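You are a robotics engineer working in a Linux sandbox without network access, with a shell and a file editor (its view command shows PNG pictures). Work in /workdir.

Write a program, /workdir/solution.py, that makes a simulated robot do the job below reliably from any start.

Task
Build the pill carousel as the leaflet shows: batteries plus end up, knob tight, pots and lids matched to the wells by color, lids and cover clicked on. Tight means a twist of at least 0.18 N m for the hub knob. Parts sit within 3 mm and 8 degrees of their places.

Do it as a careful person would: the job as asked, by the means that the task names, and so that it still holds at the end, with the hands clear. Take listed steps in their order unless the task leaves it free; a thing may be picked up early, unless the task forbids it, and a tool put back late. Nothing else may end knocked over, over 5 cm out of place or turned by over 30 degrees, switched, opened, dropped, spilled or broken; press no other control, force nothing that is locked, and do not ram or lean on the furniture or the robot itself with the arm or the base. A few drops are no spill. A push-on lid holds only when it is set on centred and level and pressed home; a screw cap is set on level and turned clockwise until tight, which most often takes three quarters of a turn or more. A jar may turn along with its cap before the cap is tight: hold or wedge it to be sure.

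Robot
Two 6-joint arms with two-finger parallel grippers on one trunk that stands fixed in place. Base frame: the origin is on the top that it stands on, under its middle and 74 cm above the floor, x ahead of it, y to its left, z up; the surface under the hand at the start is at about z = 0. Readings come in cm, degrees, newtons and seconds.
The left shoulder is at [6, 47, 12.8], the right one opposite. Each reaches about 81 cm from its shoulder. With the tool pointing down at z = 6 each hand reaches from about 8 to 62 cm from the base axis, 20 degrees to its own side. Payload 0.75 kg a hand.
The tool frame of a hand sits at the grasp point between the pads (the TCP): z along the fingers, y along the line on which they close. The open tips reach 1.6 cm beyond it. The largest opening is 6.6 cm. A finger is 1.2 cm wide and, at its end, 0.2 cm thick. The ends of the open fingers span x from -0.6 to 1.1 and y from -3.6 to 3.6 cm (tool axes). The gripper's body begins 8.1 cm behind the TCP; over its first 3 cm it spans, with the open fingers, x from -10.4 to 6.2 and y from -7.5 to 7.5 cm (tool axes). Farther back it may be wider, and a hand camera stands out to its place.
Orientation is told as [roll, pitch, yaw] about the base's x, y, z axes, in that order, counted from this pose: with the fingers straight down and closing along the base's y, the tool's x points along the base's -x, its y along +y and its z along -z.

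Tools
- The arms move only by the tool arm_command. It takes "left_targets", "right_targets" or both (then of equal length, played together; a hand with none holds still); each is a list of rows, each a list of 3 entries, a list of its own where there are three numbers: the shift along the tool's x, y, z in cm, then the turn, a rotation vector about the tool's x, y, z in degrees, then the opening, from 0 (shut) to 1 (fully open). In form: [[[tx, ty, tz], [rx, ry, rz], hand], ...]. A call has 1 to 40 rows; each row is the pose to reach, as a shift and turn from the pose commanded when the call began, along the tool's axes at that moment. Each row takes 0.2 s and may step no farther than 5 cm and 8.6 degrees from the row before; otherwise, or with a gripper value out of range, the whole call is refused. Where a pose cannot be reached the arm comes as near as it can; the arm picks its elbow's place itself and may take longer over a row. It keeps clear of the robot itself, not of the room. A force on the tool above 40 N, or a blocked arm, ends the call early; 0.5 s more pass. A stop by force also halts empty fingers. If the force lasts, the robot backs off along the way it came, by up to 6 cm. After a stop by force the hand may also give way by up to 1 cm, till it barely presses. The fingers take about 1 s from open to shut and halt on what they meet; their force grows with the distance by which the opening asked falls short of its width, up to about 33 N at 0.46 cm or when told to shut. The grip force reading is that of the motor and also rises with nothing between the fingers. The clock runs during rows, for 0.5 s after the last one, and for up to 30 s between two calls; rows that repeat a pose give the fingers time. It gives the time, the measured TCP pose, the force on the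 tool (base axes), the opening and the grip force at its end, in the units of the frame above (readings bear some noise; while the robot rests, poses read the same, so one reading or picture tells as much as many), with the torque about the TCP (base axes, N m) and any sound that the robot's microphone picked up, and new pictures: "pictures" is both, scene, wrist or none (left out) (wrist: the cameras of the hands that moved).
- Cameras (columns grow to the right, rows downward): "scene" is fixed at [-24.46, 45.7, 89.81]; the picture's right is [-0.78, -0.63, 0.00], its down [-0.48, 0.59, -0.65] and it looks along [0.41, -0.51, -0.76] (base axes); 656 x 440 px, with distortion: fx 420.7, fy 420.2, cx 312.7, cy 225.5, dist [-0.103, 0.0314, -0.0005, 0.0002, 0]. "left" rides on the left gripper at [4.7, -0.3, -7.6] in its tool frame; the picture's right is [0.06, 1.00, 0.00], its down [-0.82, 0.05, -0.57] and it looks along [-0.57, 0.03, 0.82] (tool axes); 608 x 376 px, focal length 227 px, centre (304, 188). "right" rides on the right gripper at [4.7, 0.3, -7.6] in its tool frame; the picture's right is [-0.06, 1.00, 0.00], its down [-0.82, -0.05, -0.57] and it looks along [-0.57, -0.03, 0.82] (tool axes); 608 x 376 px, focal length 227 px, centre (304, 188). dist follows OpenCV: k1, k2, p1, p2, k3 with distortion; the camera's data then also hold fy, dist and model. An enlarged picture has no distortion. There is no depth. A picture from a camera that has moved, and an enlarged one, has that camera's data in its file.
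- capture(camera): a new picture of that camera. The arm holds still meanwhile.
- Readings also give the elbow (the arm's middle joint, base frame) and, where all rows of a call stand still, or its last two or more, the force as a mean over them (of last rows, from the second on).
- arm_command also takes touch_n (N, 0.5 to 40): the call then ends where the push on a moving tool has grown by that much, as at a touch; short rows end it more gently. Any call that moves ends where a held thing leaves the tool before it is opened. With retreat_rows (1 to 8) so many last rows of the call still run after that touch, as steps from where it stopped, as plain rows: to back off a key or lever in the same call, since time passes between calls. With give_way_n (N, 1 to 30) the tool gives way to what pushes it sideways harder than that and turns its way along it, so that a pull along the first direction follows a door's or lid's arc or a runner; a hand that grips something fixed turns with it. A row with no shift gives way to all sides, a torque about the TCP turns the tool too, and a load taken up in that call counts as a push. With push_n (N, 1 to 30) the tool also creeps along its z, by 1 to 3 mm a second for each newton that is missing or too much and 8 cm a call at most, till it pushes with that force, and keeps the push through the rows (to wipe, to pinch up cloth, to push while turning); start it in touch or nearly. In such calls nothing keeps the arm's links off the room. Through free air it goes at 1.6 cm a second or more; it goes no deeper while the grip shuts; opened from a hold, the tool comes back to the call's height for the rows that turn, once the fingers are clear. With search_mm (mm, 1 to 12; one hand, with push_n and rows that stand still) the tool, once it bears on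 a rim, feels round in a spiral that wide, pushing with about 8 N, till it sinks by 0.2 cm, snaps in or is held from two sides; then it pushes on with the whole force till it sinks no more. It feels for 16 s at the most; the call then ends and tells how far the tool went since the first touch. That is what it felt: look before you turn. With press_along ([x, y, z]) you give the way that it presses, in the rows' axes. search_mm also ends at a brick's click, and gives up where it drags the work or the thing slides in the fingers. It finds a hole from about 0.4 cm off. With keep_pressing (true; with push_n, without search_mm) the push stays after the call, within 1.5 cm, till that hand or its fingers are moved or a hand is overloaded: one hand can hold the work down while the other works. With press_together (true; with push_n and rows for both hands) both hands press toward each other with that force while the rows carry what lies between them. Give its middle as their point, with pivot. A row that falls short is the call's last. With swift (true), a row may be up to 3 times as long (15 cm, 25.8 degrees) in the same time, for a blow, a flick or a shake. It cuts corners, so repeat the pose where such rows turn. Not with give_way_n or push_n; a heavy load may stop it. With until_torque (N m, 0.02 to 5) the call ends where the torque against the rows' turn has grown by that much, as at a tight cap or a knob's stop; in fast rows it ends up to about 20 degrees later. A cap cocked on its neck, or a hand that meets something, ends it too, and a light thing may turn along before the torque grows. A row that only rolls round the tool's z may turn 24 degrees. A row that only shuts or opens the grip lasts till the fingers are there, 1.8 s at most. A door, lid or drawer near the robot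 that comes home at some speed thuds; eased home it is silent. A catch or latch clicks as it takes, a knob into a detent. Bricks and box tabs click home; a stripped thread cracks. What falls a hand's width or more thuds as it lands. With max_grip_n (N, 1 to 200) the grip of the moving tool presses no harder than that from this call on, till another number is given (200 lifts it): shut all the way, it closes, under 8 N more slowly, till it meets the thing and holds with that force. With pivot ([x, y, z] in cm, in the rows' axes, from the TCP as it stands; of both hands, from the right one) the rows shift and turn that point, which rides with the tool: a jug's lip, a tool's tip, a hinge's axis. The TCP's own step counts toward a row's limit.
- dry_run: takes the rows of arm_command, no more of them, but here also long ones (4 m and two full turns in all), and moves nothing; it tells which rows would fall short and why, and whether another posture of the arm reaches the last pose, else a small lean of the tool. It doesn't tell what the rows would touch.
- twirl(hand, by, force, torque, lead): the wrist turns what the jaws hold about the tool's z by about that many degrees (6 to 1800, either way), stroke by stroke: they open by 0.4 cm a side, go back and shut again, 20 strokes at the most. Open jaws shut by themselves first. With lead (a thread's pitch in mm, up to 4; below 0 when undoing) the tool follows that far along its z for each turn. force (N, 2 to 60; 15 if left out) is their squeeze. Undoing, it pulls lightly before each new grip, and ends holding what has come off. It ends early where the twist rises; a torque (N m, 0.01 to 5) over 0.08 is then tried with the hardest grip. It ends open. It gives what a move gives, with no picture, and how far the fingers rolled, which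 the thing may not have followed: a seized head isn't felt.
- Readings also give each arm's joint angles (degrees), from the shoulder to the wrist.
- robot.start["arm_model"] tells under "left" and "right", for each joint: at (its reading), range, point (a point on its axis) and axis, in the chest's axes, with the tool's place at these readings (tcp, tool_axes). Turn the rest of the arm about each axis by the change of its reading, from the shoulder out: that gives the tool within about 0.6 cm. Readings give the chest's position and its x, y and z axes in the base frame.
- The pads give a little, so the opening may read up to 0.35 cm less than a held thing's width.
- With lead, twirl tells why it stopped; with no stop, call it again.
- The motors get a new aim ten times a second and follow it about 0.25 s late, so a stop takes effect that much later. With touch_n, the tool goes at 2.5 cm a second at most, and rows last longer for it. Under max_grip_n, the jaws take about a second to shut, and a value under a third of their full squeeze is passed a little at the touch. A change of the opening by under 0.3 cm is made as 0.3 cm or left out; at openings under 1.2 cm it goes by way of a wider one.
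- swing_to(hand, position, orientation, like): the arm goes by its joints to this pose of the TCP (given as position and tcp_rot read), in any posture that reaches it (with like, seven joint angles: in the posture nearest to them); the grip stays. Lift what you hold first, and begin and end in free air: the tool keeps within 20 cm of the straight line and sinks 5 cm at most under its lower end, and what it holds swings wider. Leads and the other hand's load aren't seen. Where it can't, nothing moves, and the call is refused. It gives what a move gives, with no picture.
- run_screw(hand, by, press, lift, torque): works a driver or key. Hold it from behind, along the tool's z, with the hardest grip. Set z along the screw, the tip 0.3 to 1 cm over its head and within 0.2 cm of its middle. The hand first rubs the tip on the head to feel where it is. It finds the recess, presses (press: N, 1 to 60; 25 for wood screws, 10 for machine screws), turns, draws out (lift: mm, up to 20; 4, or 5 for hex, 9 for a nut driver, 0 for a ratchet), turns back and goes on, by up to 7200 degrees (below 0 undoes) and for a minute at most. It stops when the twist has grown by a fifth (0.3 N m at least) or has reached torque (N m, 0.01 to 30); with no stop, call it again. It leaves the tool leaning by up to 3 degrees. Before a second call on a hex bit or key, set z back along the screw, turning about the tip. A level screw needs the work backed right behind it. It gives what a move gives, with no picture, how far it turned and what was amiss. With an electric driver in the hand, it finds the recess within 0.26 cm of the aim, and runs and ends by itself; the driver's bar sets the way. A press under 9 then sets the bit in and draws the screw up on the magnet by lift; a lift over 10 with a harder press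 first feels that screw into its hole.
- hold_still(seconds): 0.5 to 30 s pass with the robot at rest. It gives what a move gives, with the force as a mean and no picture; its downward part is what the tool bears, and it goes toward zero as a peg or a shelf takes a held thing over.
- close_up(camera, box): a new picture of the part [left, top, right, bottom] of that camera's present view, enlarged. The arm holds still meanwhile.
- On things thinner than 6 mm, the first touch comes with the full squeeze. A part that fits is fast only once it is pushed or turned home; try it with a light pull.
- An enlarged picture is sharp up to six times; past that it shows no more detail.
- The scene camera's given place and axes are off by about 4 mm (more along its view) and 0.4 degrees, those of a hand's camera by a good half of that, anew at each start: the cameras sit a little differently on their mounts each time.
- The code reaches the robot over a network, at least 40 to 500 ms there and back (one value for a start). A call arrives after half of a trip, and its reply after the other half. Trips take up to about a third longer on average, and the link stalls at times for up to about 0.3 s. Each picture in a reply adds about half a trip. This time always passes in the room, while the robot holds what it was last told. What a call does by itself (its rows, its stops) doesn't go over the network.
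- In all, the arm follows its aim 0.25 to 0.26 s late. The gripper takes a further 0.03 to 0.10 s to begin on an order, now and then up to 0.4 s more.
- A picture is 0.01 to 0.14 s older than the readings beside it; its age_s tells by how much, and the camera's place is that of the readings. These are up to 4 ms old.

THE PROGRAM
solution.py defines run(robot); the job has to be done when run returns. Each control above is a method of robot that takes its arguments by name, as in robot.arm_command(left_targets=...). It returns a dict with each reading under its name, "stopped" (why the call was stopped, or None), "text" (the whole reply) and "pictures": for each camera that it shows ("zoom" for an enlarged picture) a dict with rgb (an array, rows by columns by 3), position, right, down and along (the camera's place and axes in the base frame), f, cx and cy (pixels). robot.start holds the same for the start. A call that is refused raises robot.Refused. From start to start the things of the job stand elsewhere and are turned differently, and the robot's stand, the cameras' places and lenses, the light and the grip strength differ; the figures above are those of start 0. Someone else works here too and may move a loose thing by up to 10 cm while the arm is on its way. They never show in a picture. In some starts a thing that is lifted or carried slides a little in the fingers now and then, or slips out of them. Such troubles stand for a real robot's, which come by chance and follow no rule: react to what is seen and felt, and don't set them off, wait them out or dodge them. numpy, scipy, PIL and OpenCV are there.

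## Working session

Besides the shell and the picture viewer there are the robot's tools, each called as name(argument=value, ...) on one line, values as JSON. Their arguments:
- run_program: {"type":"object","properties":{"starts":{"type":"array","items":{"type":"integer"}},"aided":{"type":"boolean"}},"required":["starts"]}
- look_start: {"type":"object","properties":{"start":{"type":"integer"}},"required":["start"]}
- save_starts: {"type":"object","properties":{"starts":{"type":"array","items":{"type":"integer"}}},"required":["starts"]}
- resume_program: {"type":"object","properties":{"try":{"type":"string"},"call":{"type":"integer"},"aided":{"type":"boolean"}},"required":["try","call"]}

Start 0 reads:
time_s: 0.0
left_position: [39.43, 46.86, 20.23]
left_tcp_rot: [0.0, 1.0, 0.0]
left_contact_force: [1.1, 0.0, 1.0]
left_ft_torque: [0.03, 0.0, -0.01]
left_finger_gap: 6.6
left_finger_force: 0.0
left_joint angles: [0.2, -3.8, 0.0, 99.4, 0.0, 85.5, 0.1]
left_elbow: [9.99, 47.0, 43.08]
right_position: [39.41, -46.91, 20.16]
right_tcp_rot: [-0.2, 1.2, -0.1]
right_contact_force: [0.7, 0.5, -0.3]
right_ft_torque: [0.01, -0.02, 0.02]
right_finger_gap: 6.6
right_finger_force: 0.1
right_joint angles: [0.2, -3.7, 0.0, 99.4, -0.2, 85.6, 0.3]
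right_elbow: [10.01, -47.0, 43.09]
chest position: [-0.01, 0.01, 12.78]
chest axes: [[1.0, 0.0, 0.0], [0.0, 1.0, 0.0], [0.0, 0.0, 1.0]]
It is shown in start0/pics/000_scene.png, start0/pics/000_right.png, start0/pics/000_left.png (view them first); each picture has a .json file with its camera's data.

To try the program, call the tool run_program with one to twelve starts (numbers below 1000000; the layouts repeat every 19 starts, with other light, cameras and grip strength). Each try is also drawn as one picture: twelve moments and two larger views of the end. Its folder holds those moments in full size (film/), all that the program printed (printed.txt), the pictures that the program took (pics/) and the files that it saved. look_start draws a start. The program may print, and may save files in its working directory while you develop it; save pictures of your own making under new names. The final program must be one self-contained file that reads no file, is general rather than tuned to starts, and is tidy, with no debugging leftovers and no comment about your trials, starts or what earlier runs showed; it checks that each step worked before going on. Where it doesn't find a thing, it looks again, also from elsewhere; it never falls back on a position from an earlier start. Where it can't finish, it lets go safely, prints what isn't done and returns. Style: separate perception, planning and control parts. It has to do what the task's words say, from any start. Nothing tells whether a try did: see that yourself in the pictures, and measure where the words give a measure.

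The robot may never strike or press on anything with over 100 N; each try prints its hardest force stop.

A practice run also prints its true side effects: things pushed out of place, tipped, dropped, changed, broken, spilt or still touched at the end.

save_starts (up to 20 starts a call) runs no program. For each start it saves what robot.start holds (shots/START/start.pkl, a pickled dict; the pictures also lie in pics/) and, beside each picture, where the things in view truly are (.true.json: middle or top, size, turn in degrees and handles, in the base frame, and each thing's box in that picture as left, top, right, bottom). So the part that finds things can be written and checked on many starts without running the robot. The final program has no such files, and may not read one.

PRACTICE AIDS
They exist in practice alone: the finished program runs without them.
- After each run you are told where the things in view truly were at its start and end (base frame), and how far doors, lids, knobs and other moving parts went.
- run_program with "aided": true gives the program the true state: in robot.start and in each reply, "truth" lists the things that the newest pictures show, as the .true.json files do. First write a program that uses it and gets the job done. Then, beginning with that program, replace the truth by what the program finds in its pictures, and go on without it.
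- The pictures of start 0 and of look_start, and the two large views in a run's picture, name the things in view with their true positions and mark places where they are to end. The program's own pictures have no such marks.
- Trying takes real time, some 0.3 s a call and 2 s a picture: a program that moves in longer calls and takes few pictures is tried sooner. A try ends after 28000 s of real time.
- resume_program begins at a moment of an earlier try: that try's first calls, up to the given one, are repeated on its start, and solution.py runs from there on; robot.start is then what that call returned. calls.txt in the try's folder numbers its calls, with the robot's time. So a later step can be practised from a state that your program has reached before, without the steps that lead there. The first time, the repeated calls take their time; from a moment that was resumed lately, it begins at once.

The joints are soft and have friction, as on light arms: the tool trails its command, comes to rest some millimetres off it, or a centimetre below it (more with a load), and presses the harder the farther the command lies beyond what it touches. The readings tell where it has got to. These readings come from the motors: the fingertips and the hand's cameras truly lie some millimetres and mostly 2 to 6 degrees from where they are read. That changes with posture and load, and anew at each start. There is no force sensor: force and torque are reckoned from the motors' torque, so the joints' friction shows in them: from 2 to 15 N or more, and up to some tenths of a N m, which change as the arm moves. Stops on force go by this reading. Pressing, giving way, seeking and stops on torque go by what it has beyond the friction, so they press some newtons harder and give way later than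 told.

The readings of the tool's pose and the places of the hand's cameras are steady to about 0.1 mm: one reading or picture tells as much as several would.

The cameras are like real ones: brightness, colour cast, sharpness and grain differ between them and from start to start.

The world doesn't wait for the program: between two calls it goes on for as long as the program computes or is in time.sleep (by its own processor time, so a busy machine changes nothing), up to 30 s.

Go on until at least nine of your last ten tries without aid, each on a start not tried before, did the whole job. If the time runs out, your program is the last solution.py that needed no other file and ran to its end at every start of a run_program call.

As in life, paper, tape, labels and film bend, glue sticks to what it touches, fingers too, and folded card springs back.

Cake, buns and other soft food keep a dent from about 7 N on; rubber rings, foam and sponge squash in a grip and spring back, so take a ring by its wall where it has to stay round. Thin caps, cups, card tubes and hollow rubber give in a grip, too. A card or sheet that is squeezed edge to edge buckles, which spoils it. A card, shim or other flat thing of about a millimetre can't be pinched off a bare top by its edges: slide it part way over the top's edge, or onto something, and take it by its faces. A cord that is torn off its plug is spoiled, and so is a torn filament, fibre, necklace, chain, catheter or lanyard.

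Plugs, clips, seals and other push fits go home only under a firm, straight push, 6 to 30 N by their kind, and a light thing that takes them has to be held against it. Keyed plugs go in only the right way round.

```bash
cd /workdir; ls -laR . | head -50; cat start0/pics/*.json; nproc; free -g; python3 -c "import cv2, numpy, scipy; print(cv2.__version__, numpy.__version__, scipy.__version__)"; python3 --version
```

```text
.:
total 16
drwxr-xr-x  4 agent agent 4096 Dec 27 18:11 .
drwxr-xr-x 22 root  root  4096 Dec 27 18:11 ..
drwxr-xr-x  2 agent agent 4096 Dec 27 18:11 pics
drwxr-xr-x  3 agent agent 4096 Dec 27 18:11 start0

./pics:
total 8
drwxr-xr-x 2 agent agent 4096 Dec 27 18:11 .
drwxr-xr-x 4 agent agent 4096 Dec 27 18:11 ..

./start0:
total 12
drwxr-xr-x 3 agent agent 4096 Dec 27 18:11 .
drwxr-xr-x 4 agent agent 4096 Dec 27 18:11 ..
drwxr-xr-x 2 agent agent 4096 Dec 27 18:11 pics

./start0/pics:
total 1084
drwxr-xr-x 2 agent agent   4096 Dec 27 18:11 .
drwxr-xr-x 3 agent agent   4096 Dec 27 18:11 ..
-rw-r--r-- 1 agent agent    196 Jan  1  1970 000_left.json
-rw-r--r-- 1 agent agent 286167 Jan  1  1970 000_left.png
-rw-r--r-- 1 agent agent    196 Jan  1  1970 000_right.json
-rw-r--r-- 1 agent agent 344708 Jan  1  1970 000_right.png
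-rw-r--r-- 1 agent agent    274 Jan  1  1970 000_scene.json
-rw-r--r-- 1 agent agent 452399 Jan  1  1970 000_scene.png
{"position": [34.89, 46.59, 27.87], "right": [-0.0602, 0.9982, -0.0004], "down": [0.8267, 0.0502, 0.5604], "along": [0.5594, 0.0334, -0.8282], "f": 227.3, "cx": 304.0, "cy": 188.0, "age_s": 0.048}{"position": [34.81, -46.65, 27.83], "right": [0.0606, 0.9981, -0.0047], "down": [0.8286, -0.0477, 0.5578], "along": [0.5565, -0.0377, -0.83], "f": 227.3, "cx": 304.0, "cy": 188.0, "age_s": 0.033}{"position": [-24.46, 45.7, 89.81], "right": [-0.7778, -0.6285, 0.0], "down": [-0.4778, 0.5913, -0.6497], "along": [0.4083, -0.5053, -0.7602], "f": 420.7, "cx": 312.7, "cy": 225.5, "fy": 420.2, "dist": [-0.103, 0.0314, -0.0005, 0.0002, 0], "model": "radial", "age_s": 0.039}2
               total        used        free      shared  buff/cache   available
Mem:               3           0           3           0           0           3
Swap:              0           0           0
4.12.0 2.3.5 1.16.1
Python 3.13.15
```

View /workdir/start0/pics/000_scene.png

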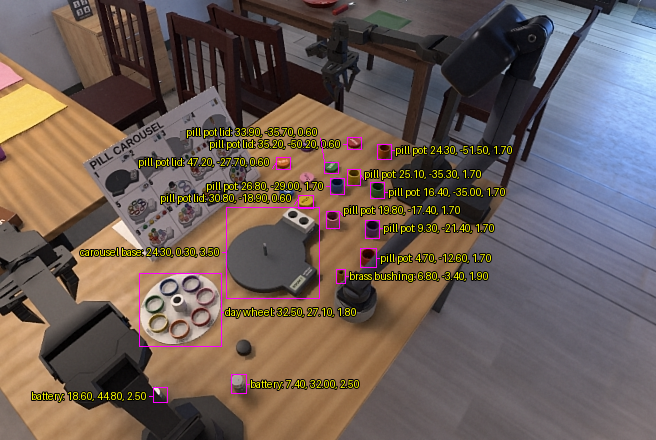

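View /workdir/start0/pics/000_right.png

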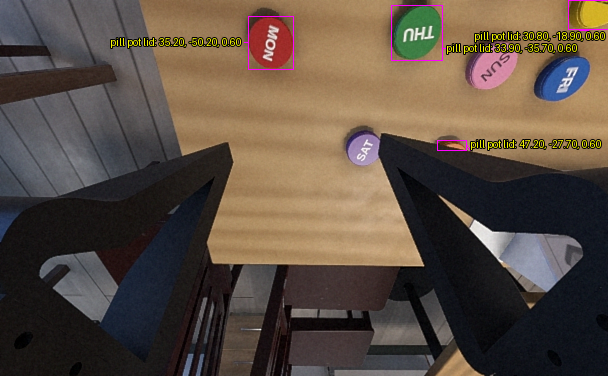

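View /workdir/start0/pics/000_left.png

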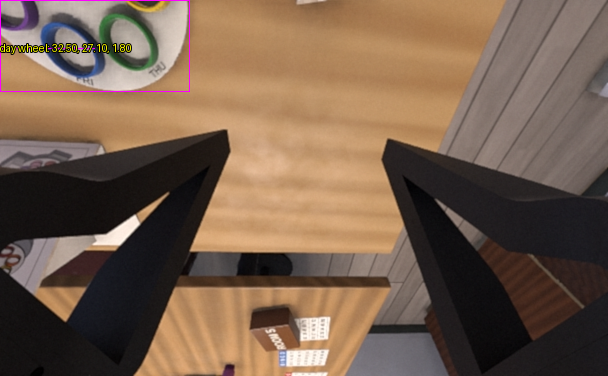

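save_starts(starts=[0,1,2,3,4,5,6,7,8,9,10,11,12,13,14,15,16,17,18])

```text
shots/0: start.pkl, pics/000_scene.true.json, pics/000_right.true.json, pics/000_left.true.json
shots/1: start.pkl, pics/000_scene.true.json, pics/000_right.true.json, pics/000_left.true.json
shots/2: start.pkl, pics/000_scene.true.json, pics/000_right.true.json, pics/000_left.true.json
shots/3: start.pkl, pics/000_scene.true.json, pics/000_right.true.json, pics/000_left.true.json
shots/4: start.pkl, pics/000_scene.true.json, pics/000_right.true.json, pics/000_left.true.json
shots/5: start.pkl, pics/000_scene.true.json, pics/000_right.true.json, pics/000_left.true.json
shots/6: start.pkl, pics/000_scene.true.json, pics/000_right.true.json, pics/000_left.true.json
shots/7: start.pkl, pics/000_scene.true.json, pics/000_right.true.json, pics/000_left.true.json
shots/8: start.pkl, pics/000_scene.true.json, pics/000_right.true.json, pics/000_left.true.json
shots/9: start.pkl, pics/000_scene.true.json, pics/000_right.true.json, pics/000_left.true.json
shots/10: start.pkl, pics/000_scene.true.json, pics/000_right.true.json, pics/000_left.true.json
shots/11: start.pkl, pics/000_scene.true.json, pics/000_right.true.json, pics/000_left.true.json
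shots/12: start.pkl, pics/000_scene.true.json, pics/000_right.true.json, pics/000_left.true.json
shots/13: start.pkl, pics/000_scene.true.json, pics/000_right.true.json, pics/000_left.true.json
shots/14: start.pkl, pics/000_scene.true.json, pics/000_right.true.json, pics/000_left.true.json
shots/15: start.pkl, pics/000_scene.true.json, pics/000_right.true.json, pics/000_left.true.json
shots/16: start.pkl, pics/000_scene.true.json, pics/000_right.true.json, pics/000_left.true.json
shots/17: start.pkl, pics/000_scene.true.json, pics/000_right.true.json, pics/000_left.true.json
shots/18: start.pkl, pics/000_scene.true.json, pics/000_right.true.json, pics/000_left.true.json
```

```bash
cd /workdir; cat > solution.py <<'EOF'
import numpy as np, pickle
from PIL import Image
def run(robot):
    s = robot.start
    print({k:(v if k!='pictures' else None) for k,v in s.items()})
    for i,box in enumerate([[80,80,270,260],[80,130,180,250],[160,80,270,200],[215,195,335,305],[130,260,250,360],[260,130,400,290],[130,330,270,420]]):
        r = robot.close_up(camera='scene', box=box)
        print(r['text'])
        print({k:(v if k!='rgb' else v.shape) for k,v in r['pictures']['zoom'].items()})
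    print([m for m in dir(robot) if not m.startswith('_')])
EOF
```

```text
(no output)
```

run_program(starts=[0], aided=true)

```text
start 0: the program ran to its end; ended at 2 s after 7 calls; force stops 0; side effects: none; picture: runs/002_start0/film.png
truly, at the start (base frame, cm): carousel base middle [24.3, 0.3, 3.5], turned -89.0 degrees; battery middle [7.4, 32.0, 2.5], turned -8.0 degrees; battery middle [18.6, 44.8, 2.5], turned 54.0 degrees; pill pot middle [4.7, -12.6, 1.7], turned -177.0 degrees; pill pot middle [24.3, -51.5, 1.7], turned 61.0 degrees; pill pot middle [25.1, -35.3, 1.7], turned -51.0 degrees; pill pot middle [16.4, -35.0, 1.7], turned 18.0 degrees; pill pot middle [26.8, -29.0, 1.7], turned -95.0 degrees; pill pot middle [9.3, -21.4, 1.7], turned -71.0 degrees; pill pot middle [19.8, -17.4, 1.7], turned -73.0 degrees; brass bushing middle [6.8, -3.4, 1.9], turned 101.0 degrees; day wheel middle [32.5, 27.1, 1.8], turned -80.0 degrees; pill pot lid middle [35.2, -50.2, 0.6], turned -17.0 degrees; pill pot lid middle [47.2, -27.7, 0.6], turned -124.0 degrees; pill pot lid middle [30.8, -18.9, 0.6], turned -98.0 degrees; pill pot lid middle [33.9, -35.7, 0.6], turned -82.0 degrees
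truly, at the end (base frame, cm): carousel base middle [24.3, 0.3, 3.5], turned -89.0 degrees; battery middle [7.4, 32.0, 2.5], turned -8.0 degrees; battery middle [18.6, 44.8, 2.5], turned 54.0 degrees; pill pot middle [4.7, -12.6, 1.7], turned -177.0 degrees; pill pot middle [24.3, -51.5, 1.7], turned 61.0 degrees; pill pot middle [25.1, -35.3, 1.7], turned -51.0 degrees; pill pot middle [16.4, -35.0, 1.7], turned 18.0 degrees; pill pot middle [26.8, -29.0, 1.7], turned -95.0 degrees; pill pot middle [9.3, -21.4, 1.7], turned -71.0 degrees; pill pot middle [19.8, -17.4, 1.7], turned -73.0 degrees; brass bushing middle [6.8, -3.4, 1.9], turned 101.0 degrees; day wheel middle [32.5, 27.1, 1.8], turned -80.0 degrees; pill pot lid middle [35.2, -50.2, 0.6], turned -17.0 degrees; pill pot lid middle [47.2, -27.7, 0.6], turned -124.0 degrees; pill pot lid middle [30.8, -18.9, 0.6], turned -98.0 degrees; pill pot lid middle [33.9, -35.7, 0.6], turned -82.0 degrees
6.86]], 'axis': [[0.0, 0.0, 1.0], [-0.004, 1.0, 0.0], [0.0, 0.0, 0.0], [-0.004, 1.0, 0.0], [0.995, 0.004, -0.0997], [-0.0043, 1.0, -0.0027], [-0.0223, -0.0028, -0.9997]], 'slides': [False, False, False, False, False, False, False], 'tcp': [39.41, -46.92, 7.37], 'tool_axes': [[-0.9998, 0.0011, 0.0215], [0.001, 1.0, -0.0028], [-0.0215, -0.0028, -0.9998]]}}}
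2.37 times; it has an f, cx and cy of its own
{'position': array([-24.46,  45.7 ,  89.81]), 'right': array([-0.7778, -0.6285,  0.    ]), 'down': array([-0.4778,  0.5913, -0.6497]), 'along': array([ 0.4083, -0.5053, -0.7602]), 'f': 995.7, 'cx': 665.7, 'cy': 359.1, 'age_s': 0.085, 'rgb': (444, 656, 3)}
3.57 times; it has an f, cx and cy of its own
{'position': array([-24.46,  45.7 ,  89.81]), 'right': array([-0.7778, -0.6285,  0.    ]), 'down': array([-0.4778,  0.5913, -0.6497]), 'along': array([ 0.4083, -0.5053, -0.7602]), 'f': 1501.2, 'cx': 997.6, 'cy': 353.1, 'age_s': 0.032, 'rgb': (444, 656, 3)}
3.58 times; it has an f, cx and cy of its own
{'position': array([-24.46,  45.7 ,  89.81]), 'right': array([-0.7778, -0.6285,  0.    ]), 'down': array([-0.4778,  0.5913, -0.6497]), 'along': array([ 0.4083, -0.5053, -0.7602]), 'f': 1507.9, 'cx': 685.2, 'cy': 535.3, 'age_s': 0.093, 'rgb': (444, 656, 3)}
4.00 times; it has an f, cx and cy of its own
{'position': array([-24.46,  45.7 ,  89.81]), 'right': array([-0.7778, -0.6285,  0.    ]), 'down': array([-0.4778,  0.5913, -0.6497]), 'along': array([ 0.4083, -0.5053, -0.7602]), 'f': 1680.8, 'cx': 480.2, 'cy': 122.6, 'age_s': 0.053, 'rgb': (444, 656, 3)}
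4.26 times; it has an f, cx and cy of its own
{'position': array([-24.46,  45.7 ,  89.81]), 'right': array([-0.7778, -0.6285,  0.    ]), 'down': array([-0.4778,  0.5913, -0.6497]), 'along': array([ 0.4083, -0.5053, -0.7602]), 'f': 1791.7, 'cx': 862.6, 'cy': -147.6, 'age_s': 0.046, 'rgb': (444, 656, 3)}
2.75 times; it has an f, cx and cy of its own
{'position': array([-24.46,  45.7 ,  89.81]), 'right': array([-0.7778, -0.6285,  0.    ]), 'down': array([-0.4778,  0.5913, -0.6497]), 'along': array([ 0.4083, -0.5053, -0.7602]), 'f': 1155.6, 'cx': 279.7, 'cy': 265.0, 'age_s': 0.07, 'rgb': (444, 656, 3)}
4.45 times; it has an f, cx and cy of its own
{'position': array([-24.46,  45.7 ,  89.81]), 'right': array([-0.7778, -0.6285,  0.    ]), 'down': array([-0.4778,  0.5913, -0.6497]), 'along': array([ 0.4083, -0.5053, -0.7602]), 'f': 1874.0, 'cx': 847.8, 'cy': -465.0, 'age_s': 0.037, 'rgb': (444, 656, 3)}
['Refused', 'start']
```

```bash
cd /workdir; find runs -type f | head -50; cat runs/002_start0/printed.txt | head -c 7000; echo; cat shots/0/pics/000_scene.true.json; cat runs/002_start0/calls.txt
```

```text
runs/002_start0/film/01_0s.png
runs/002_start0/film/03_0s.png
runs/002_start0/film/07_2s.png
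runs/002_start0/film/06_2s.png
runs/002_start0/film/09_2s.png
runs/002_start0/film/02_0s.png
runs/002_start0/film/00_0s.png
runs/002_start0/film/04_0s.png
runs/002_start0/film/05_0s.png
runs/002_start0/film/10_2s.png
runs/002_start0/film/11_2s.png
runs/002_start0/film/08_2s.png
runs/002_start0/calls.txt
runs/002_start0/solution.py
runs/002_start0/printed.txt
runs/002_start0/pics/007_zoom.json
runs/002_start0/pics/004_zoom.png
runs/002_start0/pics/000_scene.png
runs/002_start0/pics/003_zoom.json
runs/002_start0/pics/005_zoom.png
runs/002_start0/pics/000_left.json
runs/002_start0/pics/000_left.png
runs/002_start0/pics/002_zoom.json
runs/002_start0/pics/000_scene.json
runs/002_start0/pics/007_zoom.png
runs/002_start0/pics/000_right.png
runs/002_start0/pics/001_zoom.png
runs/002_start0/pics/001_zoom.json
runs/002_start0/pics/006_zoom.json
runs/002_start0/pics/006_zoom.png
runs/002_start0/pics/004_zoom.json
runs/002_start0/pics/003_zoom.png
runs/002_start0/pics/002_zoom.png
runs/002_start0/pics/005_zoom.json
runs/002_start0/pics/000_right.json
runs/002_start0/film.png
{'stopped': None, 'text': 'time_s: 0.0\nleft_position: [39.43, 46.86, 20.23]\nleft_tcp_rot: [0.0, 1.0, 0.0]\nleft_contact_force: [1.1, 0.0, 1.0]\nleft_ft_torque: [0.03, 0.0, -0.01]\nleft_finger_gap: 6.6\nleft_finger_force: 0.0\nleft_joint angles: [0.2, -3.8, 0.0, 99.4, 0.0, 85.5, 0.1]\nleft_elbow: [9.99, 47.0, 43.08]\nright_position: [39.41, -46.91, 20.16]\nright_tcp_rot: [-0.2, 1.2, -0.1]\nright_contact_force: [0.7, 0.5, -0.3]\nright_ft_torque: [0.01, -0.02, 0.02]\nright_finger_gap: 6.6\nright_finger_force: 0.1\nright_joint angles: [0.2, -3.7, 0.0, 99.4, -0.2, 85.6, 0.3]\nright_elbow: [10.01, -47.0, 43.09]\nchest position: [-0.01, 0.01, 12.78]\nchest axes: [[1.0, 0.0, 0.0], [0.0, 1.0, 0.0], [0.0, 0.0, 1.0]]', 'time_s':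 0.0, 'left_position': [39.43, 46.86, 20.23], 'left_tcp_rot': [0.0, 1.0, 0.0], 'left_contact_force': [1.1, 0.0, 1.0], 'left_ft_torque': [0.03, 0.0, -0.01], 'left_finger_gap': 6.6, 'left_finger_force': 0.0, 'left_joint angles': [0.2, -3.8, 0.0, 99.4, 0.0, 85.5, 0.1], 'left_elbow': [9.99, 47.0, 43.08], 'right_position': [39.41, -46.91, 20.16], 'right_tcp_rot': [-0.2, 1.2, -0.1], 'right_contact_force': [0.7, 0.5, -0.3], 'right_ft_torque': [0.01, -0.02, 0.02], 'right_finger_gap': 6.6, 'right_finger_force': 0.1, 'right_joint angles': [0.2, -3.7, 0.0, 99.4, -0.2, 85.6, 0.3], 'right_elbow': [10.01, -47.0, 43.09], 'chest position': [-0.01, 0.01, 12.78], 'chest axes': [[1.0, 0.0, 0.0], [0.0, 1.0, 0.0], [0.0, 0.0, 1.0]], 'truth': [{'name': 'carousel base', 'centre': [24.3, 0.3, 3.5], 'size': [27.0, 23.8, 7.0], 'yaw': -89.0, 'tilt': 0, 'foot_top_z': [0.0, 7.0]}, {'name': 'battery', 'centre': [7.4, 32.0, 2.5], 'size': [2.6, 2.6, 5.0], 'yaw': -8.0, 'tilt': 0, 'foot_top_z': [0.0, 5.0]}, {'name': 'battery', 'centre': [18.6, 44.8, 2.5], 'size': [2.6, 2.6, 5.0], 'yaw': 54.0, 'tilt': 0, 'foot_top_z': [0.0, 5.0]}, {'name': 'pill pot', 'centre': [4.7, -12.6, 1.7], 'size': [3.8, 3.8, 3.4], 'yaw': -177.0, 'tilt': 0, 'foot_top_z': [0.0, 3.4]}, {'name': 'pill pot', 'centre': [24.3, -51.5, 1.7], 'size': [3.8, 3.8, 3.4], 'yaw': 61.0, 'tilt': 0, 'foot_top_z': [0.0, 3.4]}, {'name': 'pill pot', 'centre': [25.1, -35.3, 1.7], 'size': [3.8, 3.8, 3.4], 'yaw': -51.0, 'tilt': 0, 'foot_top_z': [0.0, 3.4]}, {'name': 'pill pot', 'centre': [16.4, -35.0, 1.7], 'size': [3.8, 3.8, 3.4], 'yaw': 18.0, 'tilt': 0, 'foot_top_z': [0.0, 3.4]}, {'name': 'pill pot', 'centre': [26.8, -29.0, 1.7], 'size': [3.8, 3.8, 3.4], 'yaw': -95.0, 'tilt': 0, 'foot_top_z': [0.0, 3.4]}, {'name': 'pill pot', 'centre': [9.3, -21.4, 1.7],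 'size': [3.8, 3.8, 3.4], 'yaw': -71.0, 'tilt': 0, 'foot_top_z': [0.0, 3.4]}, {'name': 'pill pot', 'centre': [19.8, -17.4, 1.7], 'size': [3.8, 3.8, 3.4], 'yaw': -73.0, 'tilt': 0, 'foot_top_z': [0.0, 3.4]}, {'name': 'brass bushing', 'centre': [6.8, -3.4, 1.9], 'size': [1.8, 1.8, 3.8], 'yaw': 101.0, 'tilt': 0, 'foot_top_z': [0.0, 3.8]}, {'name': 'day wheel', 'centre': [32.5, 27.1, 1.8], 'size': [19.6, 19.6, 3.6], 'yaw': -80.0, 'tilt': 0, 'foot_top_z': [0.0, 3.6]}, {'name': 'pill pot lid', 'centre': [35.2, -50.2, 0.6], 'size': [4.5, 4.5, 1.2], 'yaw': -17.0, 'tilt': 0, 'foot_top_z': [0.0, 1.3]}, {'name': 'pill pot lid', 'centre': [47.2, -27.7, 0.6], 'size': [4.5, 4.5, 1.2], 'yaw': -124.0, 'tilt': 0, 'foot_top_z': [0.0, 1.3]}, {'name': 'pill pot lid', 'centre': [30.8, -18.9, 0.6], 'size': [4.5, 4.5, 1.2], 'yaw': -98.0, 'tilt': 0, 'foot_top_z': [0.0, 1.3]}, {'name': 'pill pot lid', 'centre': [33.9, -35.7, 0.6], 'size': [4.5, 4.5, 1.2], 'yaw': -82.0, 'tilt': 0, 'foot_top_z': [0.0, 1.3]}], 'pictures': None, 'arm_model': {'left': {'at': [0.17, -3.78, 0.0, 99.39, 0.05, 85.47, 0.14], 'range': [[-175.0, 175.0], [-104.0, 70.0], [0.0, 0.0], [2.0, 178.0], [-175.0, 175.0], [-105.0, 126.0], [-175.0, 175.0]], 'point': [[6.0, 47.0, -4.8], [6.0, 47.0, 0.0], [6.0, 47.0, 0.0], [9.96, 46.99, 30.33], [29.87, 46.93, 28.38], [39.82, 46.9, 27.4], [39.62, 46.89, 16.93]], 'axis': [[0.0, 0.0, -1.0], [0.003, 1.0, 0.0], [0.0, 0.0, 0.0], [0.003, 1.0, 0.0], [-0.9952, 0.003, 0.0977], [0.0029, 1.0, -0.0009], [0.0187, 0.0008, 0.9998]], 'slides': [False, False, False, False, False, False, False], 'tcp': [39.45, 46.88, 7.43], 'tool_axes': [[-0.9998, -0.0002, 0.0179], [-0.0002, 1.0, -0.0008], [-0.0179, -0.0008, -0.9998]]}, 'right': {'at': [0.23, -3.72, 0.0, 99.44, -0.16, 85.56, 0.26], 'range': [[-175.0, 175.0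], [-104.0, 70.0], [0.0, 0.0], [2.0, 178.0], [-175.0, 175.0], [-105.0, 126.0], [-175.0, 175.0]], 'point': [[6.0, -47.0, -4.8], [6.0, -47.0, 0.0], [6.0, -47.0, 0.0], [9.99, -46.98, 30.33], [29.89, -46.9, 28.33], [39.84, -46.87, 27.34], [39.61, -46.89, 16.86]], 'axis': [[0.0, 0.0, 1.0], [-0.004, 1.0, 0.0], [0.0, 0.0, 0.0], [-0.004, 1.0, 0.0], [0.995, 0.004, -0.0997], [-0.0043, 1.0, -0.0027], [-0.0223, -0.0028, -0.9997]], 'slides': [False, False, False, False, False, False, False], 'tcp': [39.41, -46.92, 7.37], 'tool_axes': [[-0.9998, 0.0011, 0.0215], [0.001, 1.0, -0.0028], [-0.0215, -0.0028, -0.9998]]}}}
2.37 times; it has an f, cx and cy of its own
{'position': array([-24.46,  45.7 ,  89.81]), 'right': array([-0.7778, -0.6285,  0.    ]), 'down': array([-0.4778,  0.5913, -0.6497]), 'along': array([ 0.4083, -0.5053, -0.7602]), 'f': 995.7, 'cx': 665.7, 'cy': 359.1, 'age_s': 0.085, 'rgb': (444, 656, 3)}
3.57 times; it has an f, cx and cy of its own
{'position': array([-24.46,  45.7 ,  89.81]), 'right': array([-0.7778, -0.6285,  0.    ]), 'down': array([-0.4778,  0.5913, -0.6497]), 'along': array([ 0.4083, -0.5053, -0.7602]), 'f': 1501.2, 'cx': 997.6, 'cy': 353.1, 'age_s': 0.032, 'rgb': (444, 656, 3)}
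3.58 times; it has an f, cx and cy of its own
{'position': array([-24.46,  45.7 ,  89.81]), 'right': array([-0.7778, -0.6285,  0.    ]), 'down': array([-0.4778,  0.5913, -0.6497]), 'along': array([ 0.4083, -0.5053, -0.7602]), 'f': 1507.9, 'cx': 685.2, 'cy': 535.3, 'age_s': 0.093, 'rgb': (444, 656, 3)}
4.00 times; it has an f, cx and cy of its own
{'position': array([-24.46,  45.7 ,  89.81]), 'right': array([-0.7778, -0.6285,  0.    ]), 'down': array([-0.4778,  0.5913, -0.6497]), 'along': array([ 0.4083, -0.5053, -0.7602]), 'f': 1680.8, 'cx': 480.2, 'cy': 122.6, 'age_s': 0.053, 'rgb': (444, 656, 3)}
4.26 times; it has an f, cx and cy of its own
{'position': array([-24.46,  45.7 ,  89.81]), 'right': array([-0.7778, -0.6285,  0.    ]), 'down': array([-0.4778,  0.5913, -0.6497]), 'along': array([ 0.4083, -0.5053, -0.7602]), 'f': 1791.7, 'cx': 862.6, 'cy': -147.6, 'age_s': 0.046, 'rgb': (444, 656, 3)}
2.75 times; it has an f, cx and cy of its own
{'position': array([-24.46,  45.7 ,  89.81]), 'right': array([-0.7778, -0.6285,  0.    ]), 'down': array([-0.4778,  0.5913, -0.6497]), 'along': array([ 0.4083, -0.5053, -0.7602]), 'f': 1155.6, 'cx': 279.7, 'cy': 265.0, 'age_s': 0.07, 'rgb': (444, 656, 3)}
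4.45 times; it has an f, cx and cy of its own
{'position': array([-24.46,  45.7 ,  89.81]), 'right': array([-0.7778, -0.6285,  0.    ]), 'down': array([-0.4778,  0.5913, -0.6497]), 'along': array([ 0.4083, -0.5053, -0.7602]), 'f': 1874.0, 'cx':
{"time_s": 0.0, "things": [{"name": "carousel base", "centre": [24.3, 0.3, 3.5], "size": [27.0, 23.8, 7.0], "yaw": -89.0, "tilt": 0, "foot_top_z": [0.0, 7.0], "box": [226, 207, 319, 298]}, {"name": "battery", "centre": [7.4, 32.0, 2.5], "size": [2.6, 2.6, 5.0], "yaw": -8.0, "tilt": 0, "foot_top_z": [0.0, 5.0], "box": [231, 374, 246, 393]}, {"name": "battery", "centre": [18.6, 44.8, 2.5], "size": [2.6, 2.6, 5.0], "yaw": 54.0, "tilt": 0, "foot_top_z": [0.0, 5.0], "box": [153, 387, 167, 402]}, {"name": "pill pot", "centre": [4.7, -12.6, 1.7], "size": [3.8, 3.8, 3.4], "yaw": -177.0, "tilt": 0, "foot_top_z": [0.0, 3.4], "box": [360, 248, 376, 267]}, {"name": "pill pot", "centre": [24.3, -51.5, 1.7], "size": [3.8, 3.8, 3.4], "yaw": 61.0, "tilt": 0, "foot_top_z": [0.0, 3.4], "box": [377, 144, 391, 159]}, {"name": "pill pot", "centre": [25.1, -35.3, 1.7], "size": [3.8, 3.8, 3.4], "yaw": -51.0, "tilt": 0, "foot_top_z": [0.0, 3.4], "box": [347, 169, 360, 185]}, {"name": "pill pot", "centre": [16.4, -35.0, 1.7], "size": [3.8, 3.8, 3.4], "yaw": 18.0, "tilt": 0, "foot_top_z": [0.0, 3.4], "box": [370, 182, 384, 198]}, {"name": "pill pot", "centre": [26.8, -29.0, 1.7], "size": [3.8, 3.8, 3.4], "yaw": -95.0, "tilt": 0, "foot_top_z": [0.0, 3.4], "box": [330, 178, 344, 194]}, {"name": "pill pot", "centre": [9.3, -21.4, 1.7], "size": [3.8, 3.8, 3.4], "yaw": -71.0, "tilt": 0, "foot_top_z": [0.0, 3.4], "box": [365, 220, 379, 238]}, {"name": "pill pot", "centre": [19.8, -17.4, 1.7], "size": [3.8, 3.8, 3.4], "yaw": -73.0, "tilt": 0, "foot_top_z": [0.0,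 3.4], "box": [326, 211, 339, 228]}, {"name": "brass bushing", "centre": [6.8, -3.4, 1.9], "size": [1.8, 1.8, 3.8], "yaw": 101.0, "tilt": 0, "foot_top_z": [0.0, 3.8], "box": [336, 269, 345, 283]}, {"name": "day wheel", "centre": [32.5, 27.1, 1.8], "size": [19.6, 19.6, 3.6], "yaw": -80.0, "tilt": 0, "foot_top_z": [0.0, 3.6], "box": [139, 273, 221, 346]}, {"name": "pill pot lid", "centre": [35.2, -50.2, 0.6], "size": [4.5, 4.5, 1.2], "yaw": -17.0, "tilt": 0, "foot_top_z": [0.0, 1.3], "box": [347, 137, 361, 149]}, {"name": "pill pot lid", "centre": [47.2, -27.7, 0.6], "size": [4.5, 4.5, 1.2], "yaw": -124.0, "tilt": 0, "foot_top_z": [0.0, 1.3], "box": [276, 157, 290, 169]}, {"name": "pill pot lid", "centre": [30.8, -18.9, 0.6], "size": [4.5, 4.5, 1.2], "yaw": -98.0, "tilt": 0, "foot_top_z": [0.0, 1.3], "box": [298, 195, 313, 208]}, {"name": "pill pot lid", "centre": [33.9, -35.7, 0.6], "size": [4.5, 4.5, 1.2], "yaw": -82.0, "tilt": 0, "foot_top_z": [0.0, 1.3], "box": [324, 162, 338, 173]}]}1 0.2 s close_up
2 0.5 s close_up
3 0.7 s close_up
4 1.1 s close_up
5 1.3 s close_up
6 1.6 s close_up
7 1.9 s close_up
```

View /workdir/runs/002_start0/film.png

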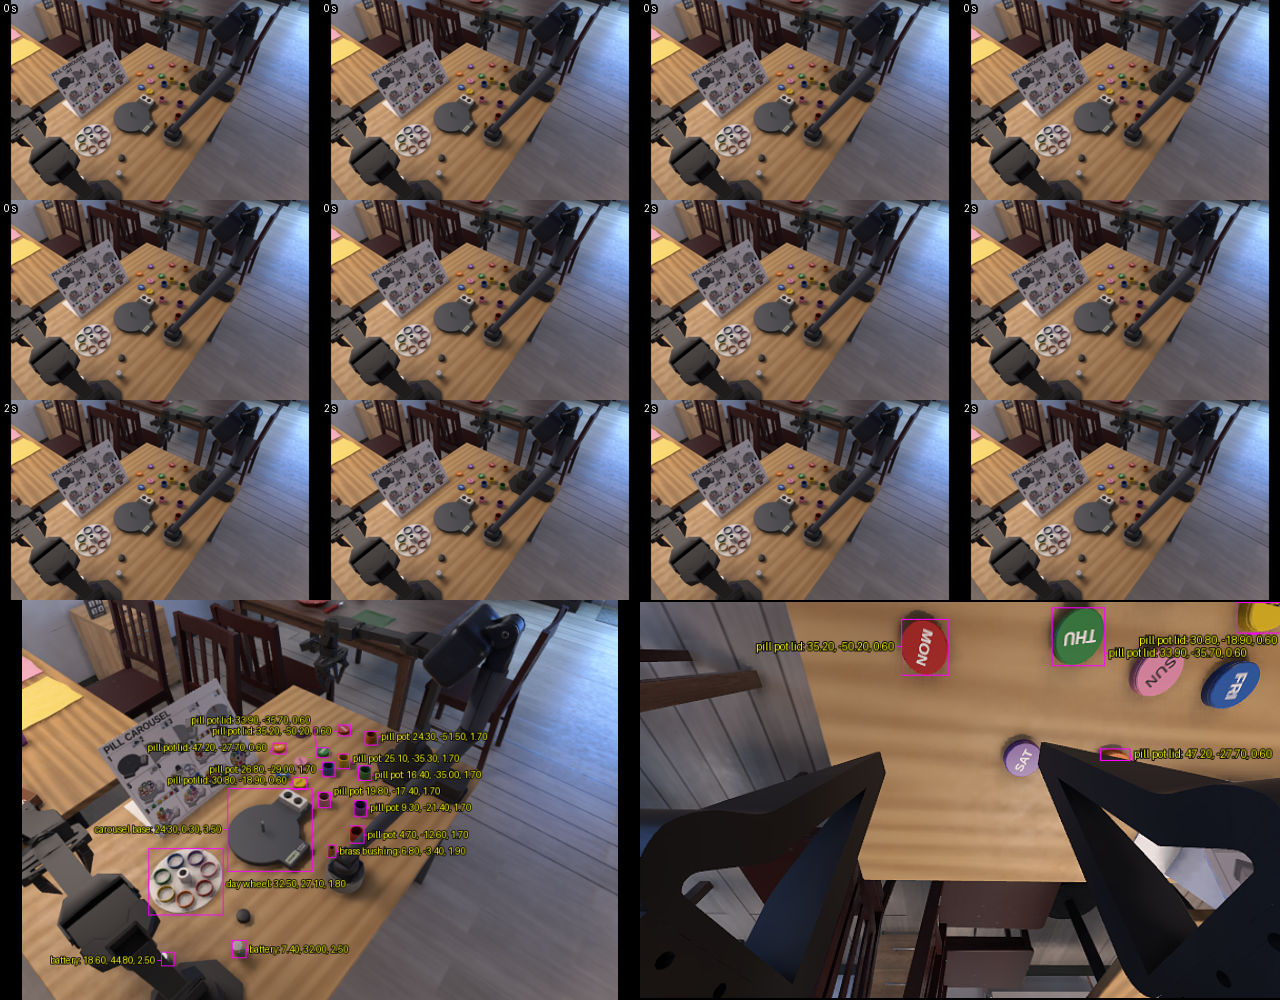

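```bash
cd /workdir; mkdir -p tools view; cat > tools/mont.py <<'EOF'
import sys
from PIL import Image, ImageDraw
# usage: mont.py out cols scale files...
out=sys.argv[1]; cols=int(sys.argv[2]); sc=float(sys.argv[3]); fs=sys.argv[4:]
ims=[Image.open(f).convert('RGB') for f in fs]
ims=[i.resize((int(i.width*sc),int(i.height*sc)),Image.LANCZOS) for i in ims]
w=max(i.width for i in ims); h=max(i.height for i in ims)
rows=(len(ims)+cols-1)//cols
M=Image.new('RGB',(w*cols,h*rows))
d=ImageDraw.Draw(M)
for k,(i,f) in enumerate(zip(ims,fs)):
    M.paste(i,((k%cols)*w,(k//cols)*h))
    d.text(((k%cols)*w+3,(k//cols)*h+3),'/'.join(f.split('/')[-3:]).replace('pics/','')[-30:],fill=(255,255,0))
M.save(out)
EOF
python3 tools/mont.py view/a.png 2 1.3 runs/002_start0/pics/00[2-7]_zoom.png
```

```text
(no output)
```

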